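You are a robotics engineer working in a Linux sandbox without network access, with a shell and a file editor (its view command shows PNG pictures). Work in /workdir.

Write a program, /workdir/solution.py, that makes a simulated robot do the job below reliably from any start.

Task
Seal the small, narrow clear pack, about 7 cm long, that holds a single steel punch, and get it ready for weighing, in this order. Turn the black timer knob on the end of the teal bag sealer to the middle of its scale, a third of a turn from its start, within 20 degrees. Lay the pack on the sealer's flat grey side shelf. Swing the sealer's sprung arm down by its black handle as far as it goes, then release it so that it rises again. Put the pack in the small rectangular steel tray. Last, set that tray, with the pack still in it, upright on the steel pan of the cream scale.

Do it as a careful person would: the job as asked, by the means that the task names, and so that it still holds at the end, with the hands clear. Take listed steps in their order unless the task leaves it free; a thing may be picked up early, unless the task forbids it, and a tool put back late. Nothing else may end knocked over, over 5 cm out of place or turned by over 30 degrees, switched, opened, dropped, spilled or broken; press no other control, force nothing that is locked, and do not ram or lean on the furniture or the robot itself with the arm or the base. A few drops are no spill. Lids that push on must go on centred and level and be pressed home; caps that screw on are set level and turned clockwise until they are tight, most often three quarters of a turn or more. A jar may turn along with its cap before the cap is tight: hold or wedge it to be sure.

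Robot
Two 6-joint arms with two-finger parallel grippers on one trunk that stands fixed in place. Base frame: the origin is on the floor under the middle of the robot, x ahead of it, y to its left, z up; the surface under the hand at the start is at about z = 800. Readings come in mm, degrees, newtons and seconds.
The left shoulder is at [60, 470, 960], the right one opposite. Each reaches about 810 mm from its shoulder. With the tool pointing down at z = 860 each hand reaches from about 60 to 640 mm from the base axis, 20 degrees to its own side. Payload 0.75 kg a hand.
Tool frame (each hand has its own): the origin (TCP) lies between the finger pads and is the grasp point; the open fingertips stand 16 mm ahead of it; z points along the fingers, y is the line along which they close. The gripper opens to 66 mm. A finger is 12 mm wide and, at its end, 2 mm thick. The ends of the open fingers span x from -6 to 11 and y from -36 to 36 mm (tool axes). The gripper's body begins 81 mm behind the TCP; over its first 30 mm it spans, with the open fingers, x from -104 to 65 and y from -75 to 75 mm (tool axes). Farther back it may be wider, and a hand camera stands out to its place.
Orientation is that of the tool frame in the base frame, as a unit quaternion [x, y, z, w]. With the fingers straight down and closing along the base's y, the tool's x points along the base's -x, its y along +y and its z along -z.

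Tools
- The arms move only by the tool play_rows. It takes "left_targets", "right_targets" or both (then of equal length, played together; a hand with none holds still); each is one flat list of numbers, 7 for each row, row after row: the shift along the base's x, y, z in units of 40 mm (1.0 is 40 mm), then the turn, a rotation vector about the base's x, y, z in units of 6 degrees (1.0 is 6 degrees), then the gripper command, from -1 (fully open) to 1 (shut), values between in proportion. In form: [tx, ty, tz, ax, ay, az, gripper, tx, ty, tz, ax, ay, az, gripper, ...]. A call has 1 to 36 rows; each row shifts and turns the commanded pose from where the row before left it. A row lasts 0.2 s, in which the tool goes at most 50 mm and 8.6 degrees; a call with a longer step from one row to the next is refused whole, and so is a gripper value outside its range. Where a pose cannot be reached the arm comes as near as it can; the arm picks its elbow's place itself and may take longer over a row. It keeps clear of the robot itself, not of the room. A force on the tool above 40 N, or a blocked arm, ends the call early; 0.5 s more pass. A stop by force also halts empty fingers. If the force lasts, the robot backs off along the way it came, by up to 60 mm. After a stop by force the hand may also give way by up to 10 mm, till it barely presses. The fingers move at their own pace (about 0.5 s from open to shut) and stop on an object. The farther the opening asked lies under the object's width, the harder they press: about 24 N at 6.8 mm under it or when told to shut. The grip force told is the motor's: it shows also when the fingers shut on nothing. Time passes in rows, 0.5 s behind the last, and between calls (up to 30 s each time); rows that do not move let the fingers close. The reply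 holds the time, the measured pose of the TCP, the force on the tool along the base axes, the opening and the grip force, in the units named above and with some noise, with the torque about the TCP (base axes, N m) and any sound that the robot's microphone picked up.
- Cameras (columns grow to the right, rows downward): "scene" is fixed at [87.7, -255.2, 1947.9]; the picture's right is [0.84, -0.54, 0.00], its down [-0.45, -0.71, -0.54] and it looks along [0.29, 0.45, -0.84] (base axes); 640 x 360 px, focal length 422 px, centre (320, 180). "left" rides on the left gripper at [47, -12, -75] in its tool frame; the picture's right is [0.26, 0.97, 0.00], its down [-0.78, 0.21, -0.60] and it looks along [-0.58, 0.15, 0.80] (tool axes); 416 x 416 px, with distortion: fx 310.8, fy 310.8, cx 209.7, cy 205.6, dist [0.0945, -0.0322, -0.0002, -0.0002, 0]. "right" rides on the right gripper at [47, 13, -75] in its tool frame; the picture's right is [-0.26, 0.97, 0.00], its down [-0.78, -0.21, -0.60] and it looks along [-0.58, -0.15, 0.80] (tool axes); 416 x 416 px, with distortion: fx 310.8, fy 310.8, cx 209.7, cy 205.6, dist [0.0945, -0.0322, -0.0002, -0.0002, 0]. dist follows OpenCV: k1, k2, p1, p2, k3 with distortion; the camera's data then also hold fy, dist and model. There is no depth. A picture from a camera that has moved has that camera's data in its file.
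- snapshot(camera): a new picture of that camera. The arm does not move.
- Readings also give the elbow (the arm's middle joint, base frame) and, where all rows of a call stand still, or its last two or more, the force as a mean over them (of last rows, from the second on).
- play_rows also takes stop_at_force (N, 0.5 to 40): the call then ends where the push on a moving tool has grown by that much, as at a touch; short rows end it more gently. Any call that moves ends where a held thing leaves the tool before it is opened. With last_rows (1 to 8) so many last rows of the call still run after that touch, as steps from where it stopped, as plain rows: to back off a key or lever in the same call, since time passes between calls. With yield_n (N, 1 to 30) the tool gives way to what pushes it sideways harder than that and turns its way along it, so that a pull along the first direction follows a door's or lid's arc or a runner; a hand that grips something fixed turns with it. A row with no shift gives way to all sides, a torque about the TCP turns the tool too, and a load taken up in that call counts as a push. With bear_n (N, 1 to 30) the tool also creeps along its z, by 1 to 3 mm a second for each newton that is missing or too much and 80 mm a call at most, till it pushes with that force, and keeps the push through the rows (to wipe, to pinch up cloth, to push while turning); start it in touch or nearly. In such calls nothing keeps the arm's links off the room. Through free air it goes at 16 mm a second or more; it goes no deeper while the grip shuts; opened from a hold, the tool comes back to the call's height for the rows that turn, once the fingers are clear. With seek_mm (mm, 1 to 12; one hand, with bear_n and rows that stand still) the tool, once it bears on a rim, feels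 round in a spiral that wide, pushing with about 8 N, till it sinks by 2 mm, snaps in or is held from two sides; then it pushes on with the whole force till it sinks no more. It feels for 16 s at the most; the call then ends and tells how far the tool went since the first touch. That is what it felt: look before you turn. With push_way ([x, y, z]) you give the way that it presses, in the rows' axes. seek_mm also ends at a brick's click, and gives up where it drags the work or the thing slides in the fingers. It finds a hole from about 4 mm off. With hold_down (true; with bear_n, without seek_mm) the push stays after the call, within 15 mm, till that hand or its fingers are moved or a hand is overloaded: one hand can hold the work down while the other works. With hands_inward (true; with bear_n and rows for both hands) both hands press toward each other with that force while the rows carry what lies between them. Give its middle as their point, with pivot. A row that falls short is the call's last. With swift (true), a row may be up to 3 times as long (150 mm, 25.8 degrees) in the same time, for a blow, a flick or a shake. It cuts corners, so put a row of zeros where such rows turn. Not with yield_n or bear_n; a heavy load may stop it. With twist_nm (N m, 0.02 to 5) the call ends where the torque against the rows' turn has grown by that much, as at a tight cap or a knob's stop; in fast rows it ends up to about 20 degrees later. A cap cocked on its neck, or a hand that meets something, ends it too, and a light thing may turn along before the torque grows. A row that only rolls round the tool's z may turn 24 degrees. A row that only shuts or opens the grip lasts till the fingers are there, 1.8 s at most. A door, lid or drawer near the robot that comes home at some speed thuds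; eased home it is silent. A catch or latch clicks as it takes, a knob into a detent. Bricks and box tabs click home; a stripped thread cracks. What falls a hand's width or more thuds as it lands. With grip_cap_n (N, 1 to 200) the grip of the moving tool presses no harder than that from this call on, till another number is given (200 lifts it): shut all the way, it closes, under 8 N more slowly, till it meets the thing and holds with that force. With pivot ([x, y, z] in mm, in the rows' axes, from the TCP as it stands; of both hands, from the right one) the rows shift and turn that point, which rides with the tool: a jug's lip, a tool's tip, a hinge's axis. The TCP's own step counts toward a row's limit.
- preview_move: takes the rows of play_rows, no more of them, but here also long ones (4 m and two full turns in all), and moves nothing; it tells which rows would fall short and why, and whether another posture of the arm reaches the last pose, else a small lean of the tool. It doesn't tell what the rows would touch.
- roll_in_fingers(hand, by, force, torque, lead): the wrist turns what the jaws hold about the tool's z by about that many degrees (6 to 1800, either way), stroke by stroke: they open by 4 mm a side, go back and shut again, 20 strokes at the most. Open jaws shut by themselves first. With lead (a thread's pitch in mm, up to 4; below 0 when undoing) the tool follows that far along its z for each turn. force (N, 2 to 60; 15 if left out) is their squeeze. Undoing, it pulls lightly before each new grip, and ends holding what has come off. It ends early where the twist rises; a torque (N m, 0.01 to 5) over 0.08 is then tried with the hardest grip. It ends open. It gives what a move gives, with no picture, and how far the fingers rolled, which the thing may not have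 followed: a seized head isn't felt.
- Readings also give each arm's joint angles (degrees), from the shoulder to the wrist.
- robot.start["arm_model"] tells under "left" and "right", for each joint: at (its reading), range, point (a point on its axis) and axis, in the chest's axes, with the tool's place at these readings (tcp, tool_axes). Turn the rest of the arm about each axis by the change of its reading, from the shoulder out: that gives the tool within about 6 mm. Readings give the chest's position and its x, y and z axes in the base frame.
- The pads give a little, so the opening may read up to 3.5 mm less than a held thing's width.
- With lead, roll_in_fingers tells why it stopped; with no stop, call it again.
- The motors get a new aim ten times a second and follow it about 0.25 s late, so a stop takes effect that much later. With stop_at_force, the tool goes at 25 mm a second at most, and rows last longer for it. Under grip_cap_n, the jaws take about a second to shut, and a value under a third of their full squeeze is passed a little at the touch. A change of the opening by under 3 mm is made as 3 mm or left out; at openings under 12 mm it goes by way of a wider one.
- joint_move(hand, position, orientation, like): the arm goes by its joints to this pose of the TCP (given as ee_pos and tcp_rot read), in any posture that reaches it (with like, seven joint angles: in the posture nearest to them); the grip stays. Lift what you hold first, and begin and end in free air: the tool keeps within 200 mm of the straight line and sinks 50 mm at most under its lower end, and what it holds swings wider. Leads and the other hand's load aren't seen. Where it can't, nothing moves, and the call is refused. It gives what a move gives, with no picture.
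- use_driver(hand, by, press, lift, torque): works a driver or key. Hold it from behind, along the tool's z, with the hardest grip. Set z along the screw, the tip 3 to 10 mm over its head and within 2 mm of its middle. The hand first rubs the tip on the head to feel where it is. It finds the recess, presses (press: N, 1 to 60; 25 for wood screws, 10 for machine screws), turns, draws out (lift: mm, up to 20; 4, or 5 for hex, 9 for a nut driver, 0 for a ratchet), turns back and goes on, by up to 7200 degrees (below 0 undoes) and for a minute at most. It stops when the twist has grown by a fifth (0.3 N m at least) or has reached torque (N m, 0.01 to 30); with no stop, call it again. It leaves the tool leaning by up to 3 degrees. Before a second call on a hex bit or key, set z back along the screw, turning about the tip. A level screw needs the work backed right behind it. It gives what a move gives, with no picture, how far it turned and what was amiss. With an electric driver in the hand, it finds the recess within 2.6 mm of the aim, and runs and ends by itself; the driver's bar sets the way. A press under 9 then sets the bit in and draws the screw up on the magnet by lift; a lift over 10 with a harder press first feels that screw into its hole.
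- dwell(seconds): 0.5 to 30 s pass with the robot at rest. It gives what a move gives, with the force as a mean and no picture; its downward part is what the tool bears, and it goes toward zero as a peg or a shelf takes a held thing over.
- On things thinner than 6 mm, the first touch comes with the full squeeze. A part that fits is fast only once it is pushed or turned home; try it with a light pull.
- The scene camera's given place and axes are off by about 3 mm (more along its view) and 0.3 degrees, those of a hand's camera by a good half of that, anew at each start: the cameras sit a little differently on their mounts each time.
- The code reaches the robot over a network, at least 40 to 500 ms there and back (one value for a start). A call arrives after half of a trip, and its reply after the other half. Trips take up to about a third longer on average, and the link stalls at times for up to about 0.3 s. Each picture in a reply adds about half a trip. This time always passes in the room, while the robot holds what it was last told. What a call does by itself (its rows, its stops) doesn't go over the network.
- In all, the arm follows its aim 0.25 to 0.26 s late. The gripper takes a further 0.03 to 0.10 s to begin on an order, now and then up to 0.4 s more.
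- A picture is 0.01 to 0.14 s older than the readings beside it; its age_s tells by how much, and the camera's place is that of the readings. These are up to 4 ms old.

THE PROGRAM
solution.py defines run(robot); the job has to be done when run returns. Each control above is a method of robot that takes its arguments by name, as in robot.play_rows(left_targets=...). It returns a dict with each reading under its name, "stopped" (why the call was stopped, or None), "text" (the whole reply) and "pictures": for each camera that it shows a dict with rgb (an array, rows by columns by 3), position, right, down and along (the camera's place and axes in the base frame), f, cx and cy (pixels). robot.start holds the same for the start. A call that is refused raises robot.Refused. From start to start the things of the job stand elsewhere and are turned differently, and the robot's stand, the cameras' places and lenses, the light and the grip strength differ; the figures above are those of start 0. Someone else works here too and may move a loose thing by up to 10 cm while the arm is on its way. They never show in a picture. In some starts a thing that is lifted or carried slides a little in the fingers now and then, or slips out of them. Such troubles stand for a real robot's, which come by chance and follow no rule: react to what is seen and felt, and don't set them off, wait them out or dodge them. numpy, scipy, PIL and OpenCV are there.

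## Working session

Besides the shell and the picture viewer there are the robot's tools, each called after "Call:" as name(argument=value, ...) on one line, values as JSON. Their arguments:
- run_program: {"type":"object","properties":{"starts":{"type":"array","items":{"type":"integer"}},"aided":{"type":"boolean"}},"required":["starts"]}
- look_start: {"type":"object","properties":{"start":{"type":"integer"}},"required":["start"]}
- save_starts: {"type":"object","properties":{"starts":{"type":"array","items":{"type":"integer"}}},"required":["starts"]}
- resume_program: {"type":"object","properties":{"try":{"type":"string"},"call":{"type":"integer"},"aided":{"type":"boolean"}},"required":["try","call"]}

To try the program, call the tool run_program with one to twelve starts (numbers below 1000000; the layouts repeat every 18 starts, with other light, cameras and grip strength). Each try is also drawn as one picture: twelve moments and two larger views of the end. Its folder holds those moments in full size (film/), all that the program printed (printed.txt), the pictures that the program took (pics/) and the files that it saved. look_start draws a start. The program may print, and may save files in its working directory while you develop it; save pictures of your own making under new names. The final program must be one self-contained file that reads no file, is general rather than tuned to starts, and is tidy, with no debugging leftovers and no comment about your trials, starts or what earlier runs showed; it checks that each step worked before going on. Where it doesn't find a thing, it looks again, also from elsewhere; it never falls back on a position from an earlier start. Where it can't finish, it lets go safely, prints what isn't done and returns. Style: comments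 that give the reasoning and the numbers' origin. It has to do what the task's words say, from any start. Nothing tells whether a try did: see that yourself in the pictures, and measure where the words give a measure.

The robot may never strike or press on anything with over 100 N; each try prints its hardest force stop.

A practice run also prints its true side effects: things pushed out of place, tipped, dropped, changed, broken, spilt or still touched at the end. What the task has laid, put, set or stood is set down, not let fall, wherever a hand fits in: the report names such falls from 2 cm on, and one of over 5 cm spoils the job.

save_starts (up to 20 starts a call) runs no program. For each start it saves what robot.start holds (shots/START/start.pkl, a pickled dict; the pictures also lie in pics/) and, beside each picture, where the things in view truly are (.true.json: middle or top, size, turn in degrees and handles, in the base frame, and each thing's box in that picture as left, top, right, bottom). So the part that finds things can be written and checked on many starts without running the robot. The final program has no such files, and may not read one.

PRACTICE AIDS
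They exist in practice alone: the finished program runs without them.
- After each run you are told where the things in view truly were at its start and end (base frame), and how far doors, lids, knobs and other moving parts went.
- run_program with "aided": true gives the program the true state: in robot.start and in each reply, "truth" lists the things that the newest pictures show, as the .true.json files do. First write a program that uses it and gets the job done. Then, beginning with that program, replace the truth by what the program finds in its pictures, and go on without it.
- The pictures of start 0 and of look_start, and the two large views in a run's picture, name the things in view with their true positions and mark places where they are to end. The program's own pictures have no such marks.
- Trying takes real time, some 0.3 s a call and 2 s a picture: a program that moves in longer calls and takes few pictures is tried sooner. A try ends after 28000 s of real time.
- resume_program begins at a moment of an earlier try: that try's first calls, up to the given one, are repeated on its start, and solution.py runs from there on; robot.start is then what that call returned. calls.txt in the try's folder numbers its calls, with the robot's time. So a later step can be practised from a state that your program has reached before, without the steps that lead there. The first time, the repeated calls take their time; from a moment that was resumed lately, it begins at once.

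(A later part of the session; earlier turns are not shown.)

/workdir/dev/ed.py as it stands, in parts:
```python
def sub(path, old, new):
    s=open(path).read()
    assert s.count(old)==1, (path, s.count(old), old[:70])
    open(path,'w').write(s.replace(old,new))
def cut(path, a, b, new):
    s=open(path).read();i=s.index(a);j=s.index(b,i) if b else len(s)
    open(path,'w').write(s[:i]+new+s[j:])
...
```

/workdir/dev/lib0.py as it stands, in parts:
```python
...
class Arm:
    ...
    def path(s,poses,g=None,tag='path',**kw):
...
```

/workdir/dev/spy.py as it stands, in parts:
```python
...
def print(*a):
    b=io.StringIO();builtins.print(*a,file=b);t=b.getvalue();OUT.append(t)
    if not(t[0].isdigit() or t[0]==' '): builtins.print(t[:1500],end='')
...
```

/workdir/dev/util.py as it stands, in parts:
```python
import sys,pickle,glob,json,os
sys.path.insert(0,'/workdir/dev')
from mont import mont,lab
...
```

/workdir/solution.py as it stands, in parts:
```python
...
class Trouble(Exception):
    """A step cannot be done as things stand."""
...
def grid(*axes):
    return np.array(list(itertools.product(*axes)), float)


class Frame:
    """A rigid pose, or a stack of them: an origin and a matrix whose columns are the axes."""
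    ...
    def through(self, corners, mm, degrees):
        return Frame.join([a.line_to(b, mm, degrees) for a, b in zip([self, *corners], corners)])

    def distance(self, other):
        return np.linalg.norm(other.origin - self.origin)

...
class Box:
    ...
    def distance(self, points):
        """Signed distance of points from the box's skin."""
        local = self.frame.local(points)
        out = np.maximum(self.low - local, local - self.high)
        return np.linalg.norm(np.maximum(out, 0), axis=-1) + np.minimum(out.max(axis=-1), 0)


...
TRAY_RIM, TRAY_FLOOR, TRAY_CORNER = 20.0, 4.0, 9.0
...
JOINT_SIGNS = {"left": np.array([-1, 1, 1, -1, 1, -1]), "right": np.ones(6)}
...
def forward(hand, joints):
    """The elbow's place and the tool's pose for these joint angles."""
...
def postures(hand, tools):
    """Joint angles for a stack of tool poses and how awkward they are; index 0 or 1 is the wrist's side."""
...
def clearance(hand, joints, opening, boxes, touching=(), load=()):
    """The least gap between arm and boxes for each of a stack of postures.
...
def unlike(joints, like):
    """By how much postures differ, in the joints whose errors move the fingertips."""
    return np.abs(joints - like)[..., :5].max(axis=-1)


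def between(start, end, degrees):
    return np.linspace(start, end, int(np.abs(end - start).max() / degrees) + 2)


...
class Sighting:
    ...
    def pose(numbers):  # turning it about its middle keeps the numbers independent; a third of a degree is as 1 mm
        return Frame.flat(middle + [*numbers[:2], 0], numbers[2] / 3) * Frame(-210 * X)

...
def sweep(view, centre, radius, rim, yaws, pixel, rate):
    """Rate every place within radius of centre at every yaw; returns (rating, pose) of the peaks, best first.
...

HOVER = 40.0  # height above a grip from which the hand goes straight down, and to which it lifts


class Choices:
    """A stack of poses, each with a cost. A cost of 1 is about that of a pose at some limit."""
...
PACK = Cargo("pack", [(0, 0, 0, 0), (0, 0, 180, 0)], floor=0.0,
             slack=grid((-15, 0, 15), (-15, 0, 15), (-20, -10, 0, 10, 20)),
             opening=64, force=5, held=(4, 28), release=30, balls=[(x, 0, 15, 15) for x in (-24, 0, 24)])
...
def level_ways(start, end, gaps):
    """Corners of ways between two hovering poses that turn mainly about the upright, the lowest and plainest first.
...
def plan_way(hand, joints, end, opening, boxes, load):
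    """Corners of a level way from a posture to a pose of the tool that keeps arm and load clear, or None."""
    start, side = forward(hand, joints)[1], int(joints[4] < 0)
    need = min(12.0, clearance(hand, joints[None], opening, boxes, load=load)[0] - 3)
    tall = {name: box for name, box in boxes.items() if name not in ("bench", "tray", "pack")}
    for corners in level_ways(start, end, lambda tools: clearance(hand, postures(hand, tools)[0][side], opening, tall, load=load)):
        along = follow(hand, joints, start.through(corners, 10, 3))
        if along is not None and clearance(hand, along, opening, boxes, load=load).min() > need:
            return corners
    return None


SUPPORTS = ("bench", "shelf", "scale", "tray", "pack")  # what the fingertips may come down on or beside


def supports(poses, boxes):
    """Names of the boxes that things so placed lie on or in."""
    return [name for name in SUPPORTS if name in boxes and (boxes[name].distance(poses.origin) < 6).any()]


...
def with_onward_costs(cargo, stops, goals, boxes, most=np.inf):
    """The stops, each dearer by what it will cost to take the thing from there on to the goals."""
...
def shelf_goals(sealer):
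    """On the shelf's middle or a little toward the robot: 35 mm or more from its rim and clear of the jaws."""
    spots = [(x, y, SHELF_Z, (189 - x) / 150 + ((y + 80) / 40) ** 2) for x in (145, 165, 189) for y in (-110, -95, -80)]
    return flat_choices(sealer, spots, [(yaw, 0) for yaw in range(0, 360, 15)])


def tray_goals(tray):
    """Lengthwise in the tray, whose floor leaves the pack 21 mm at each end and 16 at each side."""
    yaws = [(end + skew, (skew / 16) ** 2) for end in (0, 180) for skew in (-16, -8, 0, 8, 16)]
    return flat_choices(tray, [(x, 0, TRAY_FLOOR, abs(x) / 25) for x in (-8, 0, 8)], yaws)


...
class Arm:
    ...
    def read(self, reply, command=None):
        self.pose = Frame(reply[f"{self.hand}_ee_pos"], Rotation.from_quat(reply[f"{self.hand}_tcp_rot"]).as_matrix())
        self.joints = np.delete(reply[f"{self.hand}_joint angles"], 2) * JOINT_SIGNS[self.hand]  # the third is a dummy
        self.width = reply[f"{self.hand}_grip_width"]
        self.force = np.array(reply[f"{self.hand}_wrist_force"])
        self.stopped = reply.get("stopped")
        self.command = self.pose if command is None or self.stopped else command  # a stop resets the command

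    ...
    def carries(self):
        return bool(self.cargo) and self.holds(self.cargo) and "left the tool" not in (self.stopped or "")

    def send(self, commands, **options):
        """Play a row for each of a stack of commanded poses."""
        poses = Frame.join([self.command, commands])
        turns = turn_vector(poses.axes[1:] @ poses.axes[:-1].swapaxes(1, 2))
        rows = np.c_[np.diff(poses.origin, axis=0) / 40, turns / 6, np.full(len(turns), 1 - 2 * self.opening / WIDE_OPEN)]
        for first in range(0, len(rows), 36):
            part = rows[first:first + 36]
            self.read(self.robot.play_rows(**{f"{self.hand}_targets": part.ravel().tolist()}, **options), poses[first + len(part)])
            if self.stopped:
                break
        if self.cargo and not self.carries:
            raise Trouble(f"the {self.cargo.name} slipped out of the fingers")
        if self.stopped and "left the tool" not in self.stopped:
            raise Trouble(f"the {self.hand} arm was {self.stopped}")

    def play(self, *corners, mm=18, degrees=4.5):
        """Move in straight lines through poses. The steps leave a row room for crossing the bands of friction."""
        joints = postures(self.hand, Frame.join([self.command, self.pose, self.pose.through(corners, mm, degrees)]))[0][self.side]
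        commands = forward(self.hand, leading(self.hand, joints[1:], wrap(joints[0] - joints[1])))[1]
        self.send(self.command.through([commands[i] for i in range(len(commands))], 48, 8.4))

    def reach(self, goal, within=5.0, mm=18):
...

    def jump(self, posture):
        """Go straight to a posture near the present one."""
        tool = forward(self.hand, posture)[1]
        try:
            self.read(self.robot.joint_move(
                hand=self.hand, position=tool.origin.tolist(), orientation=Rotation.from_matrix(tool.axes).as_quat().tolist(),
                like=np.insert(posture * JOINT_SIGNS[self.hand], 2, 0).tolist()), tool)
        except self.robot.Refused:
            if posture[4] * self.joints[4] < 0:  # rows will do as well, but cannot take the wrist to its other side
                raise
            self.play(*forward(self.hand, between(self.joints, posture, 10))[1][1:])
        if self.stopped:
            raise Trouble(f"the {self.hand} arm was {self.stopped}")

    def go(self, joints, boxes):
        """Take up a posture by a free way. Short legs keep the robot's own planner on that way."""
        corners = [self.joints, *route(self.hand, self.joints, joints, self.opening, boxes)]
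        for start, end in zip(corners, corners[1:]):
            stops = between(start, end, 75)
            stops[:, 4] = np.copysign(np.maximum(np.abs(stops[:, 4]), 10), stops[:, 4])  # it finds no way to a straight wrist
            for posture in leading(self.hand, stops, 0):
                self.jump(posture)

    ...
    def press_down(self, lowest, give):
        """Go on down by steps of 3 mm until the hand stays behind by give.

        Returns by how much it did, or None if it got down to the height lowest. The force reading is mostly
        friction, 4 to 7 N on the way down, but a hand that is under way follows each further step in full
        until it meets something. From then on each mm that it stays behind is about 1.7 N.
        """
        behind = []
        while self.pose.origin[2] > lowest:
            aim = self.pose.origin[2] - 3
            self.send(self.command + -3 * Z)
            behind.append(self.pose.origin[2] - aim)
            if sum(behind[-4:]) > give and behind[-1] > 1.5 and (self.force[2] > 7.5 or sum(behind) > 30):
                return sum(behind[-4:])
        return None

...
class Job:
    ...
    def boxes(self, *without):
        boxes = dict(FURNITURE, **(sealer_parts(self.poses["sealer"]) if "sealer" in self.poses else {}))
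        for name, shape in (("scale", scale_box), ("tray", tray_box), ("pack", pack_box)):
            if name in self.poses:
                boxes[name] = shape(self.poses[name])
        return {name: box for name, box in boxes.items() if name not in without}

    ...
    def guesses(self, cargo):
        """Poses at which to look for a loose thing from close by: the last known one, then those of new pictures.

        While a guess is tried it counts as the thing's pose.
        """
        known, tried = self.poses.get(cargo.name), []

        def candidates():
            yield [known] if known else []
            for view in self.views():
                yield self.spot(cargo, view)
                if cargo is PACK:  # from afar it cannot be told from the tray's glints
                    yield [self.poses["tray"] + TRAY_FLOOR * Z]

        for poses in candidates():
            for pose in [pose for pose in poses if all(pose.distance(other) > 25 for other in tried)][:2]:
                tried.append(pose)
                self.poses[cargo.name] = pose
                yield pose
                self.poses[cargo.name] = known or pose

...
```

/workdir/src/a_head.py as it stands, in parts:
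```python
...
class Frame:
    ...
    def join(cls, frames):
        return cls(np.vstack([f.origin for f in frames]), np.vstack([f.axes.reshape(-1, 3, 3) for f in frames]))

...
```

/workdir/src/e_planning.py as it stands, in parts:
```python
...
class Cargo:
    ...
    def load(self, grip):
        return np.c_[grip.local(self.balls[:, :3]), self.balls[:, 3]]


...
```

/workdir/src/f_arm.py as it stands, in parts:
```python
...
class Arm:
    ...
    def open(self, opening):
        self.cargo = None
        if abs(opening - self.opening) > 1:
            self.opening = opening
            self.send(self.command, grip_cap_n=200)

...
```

```bash
cd /workdir; cat > dev/t.py <<'E'
import pickle,glob,numpy as np
for f in sorted(glob.glob('runs/01[3-6]*/calls.pkl')):
    o=[];z=None
    for n,name,h,kw,r,who in pickle.load(open(f,'rb')):
        if 'swing_lever' in who[:2] and who[0] in('press_down','swing_lever') and name=='play_rows':
            zz=r[h+'_ee_pos'][2]
            o.append(f"{'' if z is None else '%.1f'%(zz-z)}/{np.linalg.norm(r[h+'_wrist_force']):.0f}");z=zz
    print(f[5:-10],' '.join(o[:-1]))
E
python3 dev/t.py
```

```text
013_start36 /13 -2.5/13 -3.9/13 -2.7/13 -2.9/13 -2.7/14 -4.0/14 -2.8/17 -0.1/22 -0.1/27 -0.1/33
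013_start39 /14 -2.6/13 -2.6/13 -3.6/14 -3.4/13 -2.3/14 -2.8/14 -2.6/15 -0.2/22 0.0/25 -0.1/28
013_start41 /12 -3.4/13 -3.2/13 -4.1/13 -2.9/14 -3.5/14 -2.2/14 -3.1/14 -0.5/22 0.0/26 0.0/28
013_start42 /13 -3.7/14 -2.6/14 -3.6/13 -3.0/14 -2.3/14 -2.9/13 -3.4/14 -1.7/16 -0.2/22 0.0/24 0.0/27
013_start43 /12 -2.3/13 -3.2/14 -3.0/14 -3.3/13 -2.9/13 -2.5/13 -3.6/13 -1.0/20 -0.1/22 0.0/27
013_start44 /13 -2.1/14 -3.3/13 -3.0/13 -2.8/13 -3.0/13 -3.2/14 -3.0/13 -2.9/14 -0.5/22 0.0/25 0.1/27
013_start46 /13 -3.7/12 -2.8/13 -2.6/14 -2.6/13 -4.1/14 -2.1/13 -3.7/14 -0.2/22 -0.1/27 0.0/33
013_start47 /13 -3.5/12 -2.6/13 -2.9/13 -4.2/13 -2.7/13 -2.7/13 -2.6/12 -1.6/14 -0.3/16 0.4/20
013_start51 /13 -3.1/14 -2.9/13 -2.9/14 -2.9/14 -3.1/13 -3.2/14 -3.0/14 -1.6/20 0.0/27 -0.1/33
013_start53 /13 -2.0/13 -4.2/14 -3.4/14 -2.2/13 -3.6/14 -2.9/14 -2.8/15 -1.0/23 -0.1/32 -0.1/38
014_start1001 /13 -4.4/13 -2.7/13 -2.5/13 -2.9/12 -3.3/13 -2.6/14 -3.3/12 -0.5/18 -0.1/19 -0.1/21
014_start10085 /13 -3.7/13 -3.5/14 -2.7/13 -2.9/13 -2.5/14 -2.4/14 -3.7/13 -0.8/21 0.0/25 -0.1/30
014_start11093 /13 -2.5/14 -4.0/13 -2.6/13 -2.9/14 -2.8/14 -3.0/14 -3.6/17 -0.1/22 0.0/25 0.1/28
014_start12109 /14 -2.9/15 -3.1/15 -3.2/14 -2.7/14 -2.5/14 -3.0/14 -2.5/14 -2.4/22 -0.1/27 0.0/32 0.0/39
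014_start2003 /13 -3.8/13 -3.4/13 -2.8/14 -3.1/13 -2.8/14 -3.0/14 -3.1/13 -0.4/18 0.0/25 -0.1/29
014_start3017 /13 -2.4/13 -3.1/12 -3.3/13 -2.4/13 -4.0/13 -2.0/13 -2.7/14 -1.5/16 0.0/18 0.1/22
014_start4021 /12 -2.8/14 -2.8/13 -3.7/12 -2.5/13 -3.1/12 -3.0/13 -2.4/13 -2.0/17 -0.1/20 0.0/24
014_start5039 /13 -3.8/12 -2.3/14 -4.1/14 -2.4/14 -2.8/14 -3.4/14 -2.8/14 -0.5/24 -0.2/31 -0.1/37
014_start6047 /13 -2.6/14 -3.1/14 -2.1/14 -3.8/14 -2.6/14 -3.6/14 -3.4/14 -0.6/25 0.0/30 -0.1/37
014_start7051 /14 -3.6/14 -3.0/15 -3.1/15 -3.1/14 -4.0/14 -2.9/14 -2.6/14 -0.9/21 -0.1/29 0.0/33
014_start8069 /13 -3.5/13 -3.2/13 -3.1/13 -3.1/13 -3.2/14 -3.0/13 -3.0/14 -0.4/18 0.0/26 -0.1/30
014_start9077 /13 -3.3/13 -3.0/13 -2.9/13 -3.0/13 -3.0/13 -3.1/14 -2.9/16 -0.1/22 0.0/25 0.0/30
015_start0 /13 -3.1/13 -2.7/13 -3.0/13 -3.1/13 -3.0/14 -2.6/14 -4.1/17 -0.1/22 -0.2/27 -0.1/34
015_start1 /12 -3.2/13 -3.5/13 -2.8/12 -2.9/13 -3.1/13 -3.5/13 -2.5/14 -1.9/21 0.0/22 0.0/28
015_start10 /13 -3.2/13 -3.7/14 -2.9/13 -3.0/13 -2.9/14 -2.5/13 -3.5/14 -0.2/24 -0.1/28 0.0/32
015_start10085 /13 -4.1/13 -3.6/14 -3.0/13 -3.1/13 -1.8/14 -3.2/13 -2.8/13 -1.7/23 -0.1/26 0.0/30
015_start11 /12 -2.4/12 -2.5/13 -4.1/13 -2.9/13 -2.8/13 -3.1/13 -3.0/14 -0.9/14 0.1/19 -0.1/21
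015_start15 /14 -3.2/13 -3.3/14 -3.0/14 -3.0/14 -2.3/14 -4.0/14 -3.3/15 -0.7/24 0.0/29 0.0/34
015_start17 /13 -2.2/13 -3.0/14 -3.4/14 -2.6/14 -3.5/14 -2.7/14 -3.4/14 -0.3/26 -0.1/33 0.0/38
015_start2 /13 -2.4/14 -3.5/13 -3.4/14 -2.1/14 -2.9/13 -3.8/14 -3.6/14 -1.6/22 0.0/23 0.0/26 0.2/31
015_start4021 /12 -3.8/12 -2.7/12 -3.0/13 -2.8/13 -3.0/13 -3.0/13 -2.4/13 -2.2/17 -0.1/21 -0.1/25
015_start6 /13 -3.1/14 -3.0/14 -2.7/14 -3.0/14 -2.8/13 -3.0/14 -2.7/14 -2.6/17 -0.1/23 0.0/22 0.0/29 128.0/18 -104.6/13 -3.4/13 -3.1/14 -3.1/14 -3.2/13 -2.8/14 -2.5/14 -2.8/14 -2.5/17 -0.1/23 0.0/26 0.0/30 128.1/18 -105.4/13 -2.8/13 -2.8/13 -3.0/14 -2.8/13 -2.6/13 -3.5/14 -2.5/14 -2.6/16 -0.1/23 -0.2/26 0.0/29 128.2/18 -105.1/13 -2.7/13 -2.1/12 -3.8/13 -2.6/13 -2.9/14 -3.0/14 -2.5/14 -3.3/16 -0.1/23 0.1/25 0.0/30 128.6/17 -106.0/13 -2.2/14 -3.2/14 -3.2/13 -3.0/13 -2.5/14 -3.2/12 -2.5/14 -2.6/16 0.0/23 -0.2/23 0.0/28 128.3/18 -105.6/14 -2.9/13 -3.0/13 -3.1/13 -2.4/14 -3.1/13 -2.9/13 -2.6/13 -2.4/17 -0.1/23 -0.2/26 -0.1/29
016_start0 /12 -3.4/13 -3.0/13 -3.0/13 -3.1/14 -2.5/14 -3.1/14 -3.6/13 -0.7/20 -0.2/28 -0.1/32
016_start11 /13 -3.4/13 -2.7/13 -3.0/13 -2.5/13 -3.3/12 -2.7/14 -3.6/13 -0.9/15 0.2/16 -0.3/19
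016_start13 /13 -3.3/13 -3.0/14 -2.5/14 -3.8/15 -2.3/14 -3.3/14 -3.0/15 -0.8/24 -0.1/28 0.0/33
016_start15 /13 -4.1/14 -2.7/14 -3.0/14 -2.9/14 -3.5/13 -2.8/14 -2.9/15 -0.8/22 0.0/30 0.0/33
016_start16 /13 -3.6/14 -2.4/15 -3.5/15 -2.4/15 -3.1/14 -3.3/15 -2.7/15 -3.4/16 -0.1/26 -0.1/32 -0.1/36
016_start2 /14 -3.4/13 -2.3/14 -2.7/15 -3.2/14 -2.3/14 -3.3/14 -3.2/14 -2.3/19 0.0/24 -0.1/28 0.1/31
016_start3 /13 -2.8/13 -2.7/13 -2.3/13 -3.7/13 -2.8/13 -3.6/14 -2.6/17 -0.1/22 0.0/24 -0.1/28
016_start4 /13 -3.5/14 -3.5/14 -2.5/14 -4.1/14 -2.9/14 -2.8/14 -2.9/14 -0.6/22 0.0/26 -0.1/31
016_start6 /13 -3.0/13 -2.6/14 -2.9/13 -2.7/13 -3.1/14 -2.7/14 -3.5/14 -1.7/16 -0.1/21 -0.4/25 0.2/29
016_start9 /14 -3.2/15 -2.6/15 -2.4/15 -3.3/13 -2.7/15 -3.4/15 -2.8/15 -2.2/19 -0.2/28 -0.1/34 0.0/37
```

```bash
cd /workdir; cp -r src bak/src_016; cat dev/ed.py; grep -h "stopped (" runs/016_start15/spy.txt | grep -v "^[0-9]" | head -2; grep -rh "left the tool" runs/015_start0/spy.txt | head -2 | cut -c1-420; grep -rhoE "stopped \([a-z ]+\): [a-z ,']+" runs/*/printed.txt runs/*/spy.txt runs/*/calls.txt 2>/dev/null | sort | uniq -c
```

```text
def sub(path, old, new):
    s=open(path).read()
    assert s.count(old)==1, (path, s.count(old), old[:70])
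    open(path,'w').write(s.replace(old,new))
def cut(path, a, b, new):
    s=open(path).read();i=s.index(a);j=s.index(b,i) if b else len(s)
    open(path,'w').write(s[:i]+new+s[j:])
A,B,C,D,E,F,G=['/workdir/src/'+n+'.py' for n in('a_head','b_arm_model','c_view','d_finders','e_planning','f_arm','g_job')]
fill_tray: the left arm was stopped (left hand): the force on the tool passed its limit at 40 N (the readings are from after the stop); the commanded pose is now the measured one
fill_tray: the left arm was stopped (left hand): the force on the tool passed its limit at 40 N (the readings are from after the stop); the commanded pose is now the measured one
185 305.9 l play reach<put [438.4   9.6 854.5] cmd [ 72.1  34.4 -26.8] got [70.8 29.  -0.7] f [-2.  0.  0.] w 0.0  stopped in row 5 (left hand): the held thing left the tool; the commanded pose is now the measured one
209 344.8 l play reach<take [463.3  47.5 863.7] cmd [ 5.6 -2.2 63.7] got [ 1.4  1.1 41. ] f [ 1. -0.  1.] w 0.0  stopped in row 5 (left hand): the held thing left the tool; the commanded pose is now the measured one
     12 stopped (left hand): the force on the tool passed its limit at 
```

```bash
cd /workdir; cat > dev/t.py <<'E'
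import sys;sys.path.insert(0,'/workdir/dev')
from ed import *
sub(F,'''        self.stopped = reply.get("stopped")
''','''        self.stopped = reply.get("stopped") or ""
''')
sub(F,'''and "left the tool" not in (self.stopped or "")
''','''and "left the tool" not in self.stopped

    def check_stop(self):
        """Raise Trouble if the last move ran into something."""
        # With the elbow nearly straight the joints' friction alone can read as the 40 N at which the robot stops.
        by_friction = "force" in self.stopped and self.joints[2] < 50
        if self.stopped and not by_friction and "left the tool" not in self.stopped:
            raise Trouble(f"the {self.hand} arm was {self.stopped}")
''')
sub(F,'''        if self.stopped and "left the tool" not in self.stopped:
            raise Trouble(f"the {self.hand} arm was {self.stopped}")

    def play''','''        self.check_stop()

    def play''')
cut(F,'    def jump(self, posture):','    def go(self','''    def jump(self, posture):
        """Go straight to a posture near the present one."""
        tool = forward(self.hand, posture)[1]
        aim = {"position": tool.origin.tolist(), "orientation": Rotation.from_matrix(tool.axes).as_quat().tolist(),
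               "like": np.insert(posture * JOINT_SIGNS[self.hand], 2, 0).tolist()}
        for _ in range(3):
            try:
                self.read(self.robot.joint_move(hand=self.hand, **aim), tool)
            except self.robot.Refused:
                if posture[4] * self.joints[4] < 0:  # rows will do as well, but cannot take the wrist to its other side
                    raise
                self.play(*forward(self.hand, between(self.joints, posture, 10))[1][1:])
            self.check_stop()
            if not self.stopped:
                return
        raise Trouble(f"the {self.hand} arm was {self.stopped}")

''')
sub(F,'''            if sum(behind[-4:]) > give and behind[-1] > 1.5 and (self.force[2] > 7.5 or sum(behind) > 30):
                return sum(behind[-4:])
''','''            stalled = sum(behind[-4:]) > give and (self.force[2] > 7.5 or sum(behind) > 30)
            if behind[-1] > 1.5 and (stalled or self.force[2] > 26):  # two more steps would pass the robot's 40 N
                return sum(behind[-4:])
''')
sub(G,'''            yield [known] if known else []''','''            yield [] if known is None else [known]''')
sub(G,'''                self.poses[cargo.name] = known or pose''','''                self.poses[cargo.name] = pose if known is None else known''')
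E
python3 dev/t.py; cat src/*.py > solution.py; python3 -c "import solution"; awk 'length>130' solution.py | wc -l; python3 - <<'E'
import pickle,numpy as np
for f in ('013_start53','015_start17','016_start11'):
  for n,name,h,kw,r,who in pickle.load(open(f'/workdir/runs/{f}/calls.pkl','rb')):
    if 'swing_lever' in who[:2] and who[0]=='press_down': print(f,r[h+'_wrist_force'])
E
```

```text
4
013_start53 [1.8, 1.0, 13.1]
013_start53 [0.3, 0.8, 13.6]
013_start53 [-0.6, -1.0, 13.8]
013_start53 [0.8, 0.9, 13.4]
013_start53 [-1.4, 2.0, 14.1]
013_start53 [-0.7, 1.0, 13.8]
013_start53 [-1.8, 1.4, 14.9]
013_start53 [-1.3, 1.3, 23.4]
013_start53 [-1.0, 0.6, 32.1]
013_start53 [-1.6, 0.7, 38.3]
015_start17 [1.4, 1.5, 13.2]
015_start17 [0.9, 2.4, 13.3]
015_start17 [-1.1, 0.7, 13.5]
015_start17 [-1.8, 1.7, 14.1]
015_start17 [-1.4, 0.4, 14.4]
015_start17 [-1.6, 0.8, 13.5]
015_start17 [-1.1, 1.5, 14.2]
015_start17 [1.4, 1.1, 25.6]
015_start17 [0.4, 2.4, 32.8]
015_start17 [-0.7, 1.5, 37.6]
016_start11 [1.0, -0.3, 13.3]
016_start11 [1.2, -0.1, 13.2]
016_start11 [0.2, -0.8, 13.3]
016_start11 [2.0, -1.5, 12.4]
016_start11 [1.6, -2.0, 12.1]
016_start11 [0.6, -0.2, 14.4]
016_start11 [-0.4, -1.3, 13.4]
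016_start11 [0.5, -2.0, 15.2]
016_start11 [0.1, -1.7, 15.8]
016_start11 [0.6, -2.2, 19.3]
```

```bash
cd /workdir; awk 'length>125 {print FILENAME":"FNR": "length": "$0}' src/*.py
```

```text
src/d_finders.py:139: 129:     return [(rating, pose + -TRAY_RIM * Z) for rating, pose in sweep(view, centre + TRAY_RIM * Z, radius, 75, yaws, pixel, rate)]
src/d_finders.py:253: 126:         rows, columns = (np.rint(part).astype(int).clip(0, size - 1) for part, size in zip((rim.imag, rim.real), slope.shape))
src/e_planning.py:117: 131:     for corners in level_ways(start, end, lambda tools: clearance(hand, postures(hand, tools)[0][side], opening, tall, load=load)):
src/f_arm.py:48: 131:             self.read(self.robot.play_rows(**{f"{self.hand}_targets": part.ravel().tolist()}, **options), poses[first + len(part)])
src/f_arm.py:57: 130:         joints = postures(self.hand, Frame.join([self.command, self.pose, self.pose.through(corners, mm, degrees)]))[0][self.side]
src/f_arm.py:92: 126:             stops[:, 4] = np.copysign(np.maximum(np.abs(stops[:, 4]), 10), stops[:, 4])  # it finds no way to a straight wrist
src/f_arm.py:162: 127:         spots = grid(range(-80, 41, 15), range(-80, 81, 20), distance * np.array([1, 1.25, 1.6, 2.1]))  # of centre, tool frame
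src/f_arm.py:168: 136:         blocked = np.any([box.distance(sight) < 8 for name, box in boxes.items() if name not in ("bench", "pack", "tray")], axis=(0, 1))
src/f_arm.py:171: 130:         costs += axes.costs[which] + 8 * (1 - seen) + 4 * blocked + grazing + 1.5 * np.linalg.norm(spots[spot], axis=1) / distance
src/g_job.py:71: 131:         """Whether a thing seems to lie where the fingers found none, or beyond the corner of the bench where the sealer stands."""
src/g_job.py:182: 128:         """Take up the posture from which the hand will go down to a pose in the tray, and better the tray's pose from there."""
src/g_job.py:365: 129:         goals = with_onward_costs(PACK, shelf_goals(self.poses["sealer"]), tray_goals(self.poses["tray"]), self.boxes("pack"), 6)
```

```bash
cd /workdir; cat > dev/t.py <<'E'
import sys;sys.path.insert(0,'/workdir/dev')
from ed import *
sub(D,'''    return [(rating, pose + -TRAY_RIM * Z) for rating, pose in sweep(view, centre + TRAY_RIM * Z, radius, 75, yaws, pixel, rate)]
''','''    peaks = sweep(view, centre + TRAY_RIM * Z, radius, 75, yaws, pixel, rate)
    return [(rating, pose + -TRAY_RIM * Z) for rating, pose in peaks]
''')
sub(D,'''        rows, columns = (np.rint(part).astype(int).clip(0, size - 1) for part, size in zip((rim.imag, rim.real), slope.shape))
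''','''        rows, columns = (np.rint(part).astype(int).clip(0, size - 1)
                         for part, size in zip((rim.imag, rim.real), slope.shape))
''')
sub(E,'''    for corners in level_ways(start, end, lambda tools: clearance(hand, postures(hand, tools)[0][side], opening, tall, load=load)):
''','''
    def gaps(tools):
        return clearance(hand, postures(hand, tools)[0][side], opening, tall, load=load)

    for corners in level_ways(start, end, gaps):
''')
sub(F,'''            self.read(self.robot.play_rows(**{f"{self.hand}_targets": part.ravel().tolist()}, **options), poses[first + len(part)])
''','''            reply = self.robot.play_rows(**{f"{self.hand}_targets": part.ravel().tolist()}, **options)
            self.read(reply, poses[first + len(part)])
''')
sub(F,'''        joints = postures(self.hand, Frame.join([self.command, self.pose, self.pose.through(corners, mm, degrees)]))[0][self.side]
''','''        poses = Frame.join([self.command, self.pose, self.pose.through(corners, mm, degrees)])
        joints = postures(self.hand, poses)[0][self.side]
''')
sub(F,'''            stops[:, 4] = np.copysign(np.maximum(np.abs(stops[:, 4]), 10), stops[:, 4])  # it finds no way to a straight wrist
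''','''            stops[:, 4] = np.copysign(np.abs(stops[:, 4]).clip(10), stops[:, 4])  # it refuses a straight wrist
''')
sub(F,'''        spots = grid(range(-80, 41, 15), range(-80, 81, 20), distance * np.array([1, 1.25, 1.6, 2.1]))  # of centre, tool frame
''','''        # Where that centre may lie in the tool frame.
        spots = grid(range(-80, 41, 15), range(-80, 81, 20), distance * np.array([1, 1.25, 1.6, 2.1]))
''')
sub(F,'''        blocked = np.any([box.distance(sight) < 8 for name, box in boxes.items() if name not in ("bench", "pack", "tray")], axis=(0, 1))
''','''        blocked = np.any([box.distance(sight) < 8 for name, box in boxes.items() if name not in LOW_THINGS], axis=(0, 1))
''')
sub(F,'''        costs += axes.costs[which] + 8 * (1 - seen) + 4 * blocked + grazing + 1.5 * np.linalg.norm(spots[spot], axis=1) / distance
        costs += unlike(joints, like) / 50
''','''        costs += axes.costs[which] + unlike(joints, like) / 50 + 8 * (1 - seen) + 4 * blocked + grazing
        costs += 1.5 * np.linalg.norm(spots[spot], axis=1) / distance
''')
sub(E,'''if name not in ("bench", "tray", "pack")}''','''if name not in LOW_THINGS}''')
sub(E,'''HOVER = 40.0  # height above a grip from which the hand goes straight down, and to which it lifts
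''','''HOVER = 40.0  # height above a grip from which the hand goes straight down, and to which it lifts
LOW_THINGS = ("bench", "tray", "pack")  # what a hovering hand passes over
SUPPORTS = ("bench", "shelf", "scale", "tray", "pack")  # what the fingertips may come down on or beside
''')
sub(E,'''SUPPORTS = ("bench", "shelf", "scale", "tray", "pack")  # what the fingertips may come down on or beside


def supports''','''def supports''')
sub(G,'''"""Whether a thing seems to lie where the fingers found none, or beyond the corner of the bench where the sealer stands."""''',
 '''"""Whether a thing seems to lie where the fingers found none, or off the bench at the sealer's corner."""''')
sub(G,'''"""Take up the posture from which the hand will go down to a pose in the tray, and better the tray's pose from there."""''',
 '''"""Take up the posture from which the hand goes down to a pose in the tray, and look at the tray from there."""''')
sub(G,'''        goals = with_onward_costs(PACK, shelf_goals(self.poses["sealer"]), tray_goals(self.poses["tray"]), self.boxes("pack"), 6)
''','''        shelf, tray = shelf_goals(self.poses["sealer"]), tray_goals(self.poses["tray"])
        goals = with_onward_costs(PACK, shelf, tray, self.boxes("pack"), 6)
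''')
E
python3 dev/t.py; cat src/*.py > solution.py; python3 -c "import solution"; awk 'length>122 {print FILENAME":"FNR": "length": "$0}' src/*.py; timeout 500 python3 dev/tplan.py 0 2>&1 | cut -c1-200 | head -5
```

```text
src/c_view.py:217: 125:     seen = fit_from_all_round(view, sealer, edges, red, np.array([15, 15, 15, 0.01, 4, 4, 4]), 0.08, view.eye.axes[:, 2], 45)
src/d_finders.py:216: 124:         left, right = (view.sample(busy * view.free, view.project(bar(grid(range(-30, 21), side * np.arange(12, 27), [0]))))
src/d_finders.py:218: 125:         return bar * Frame([-15 + 6 * min(-back / above, 4), 7 * np.tanh((left.mean() - right.mean()) / 0.2), -PUNCH_HEIGHT])
src/g_job.py:140: 123:         """A picture of points, from about so far beyond the fingertips in a posture near like; then one from elsewhere."""
src/g_job.py:411: 124:             return plan_placing(plan.hand, plan.joints, PACK, plan.grip, tray_goals(self.poses["tray"]), self.boxes("pack"))
0 l c1.0 l10/10 low 0/169 top 115 minx 114 | l c0.2 l25/25 low 184/379 top 115 minx 21 | l c0.5 l40/40 low 80/290 top 110 minx 26 1.4s 
1 r c4.5 l35/50 low 0/122 top 115 minx 93 | r c1.4 l50/35 low 103/257 top 115 minx 38 | r c0.5 l40/40 low 24/245 top 110 minx 42 0.9s 
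2 l c2.1 l30/30 low 26/167 top 115 minx 34 | l c1.4 l40/40 low 186/331 top 115 minx -29 | r c0.5 l40/40 low 111/317 top 110 minx -24 0.9s 
3 r c5.3 l35/50 low 2/136 top 115 minx 80 | r c1.4 l50/35 low 129/270 top 115 minx -11 | r c0.5 l40/40 low 81/291 top 110 minx -6 0.9s 
4 l c2.4 l30/30 low 0/129 top 115 minx 68 | l c0.4 l30/30 low 40/232 top 115 minx 62 | r c0.1 l30/30 low 27/217 top 110 minx 67 1.5s 
```

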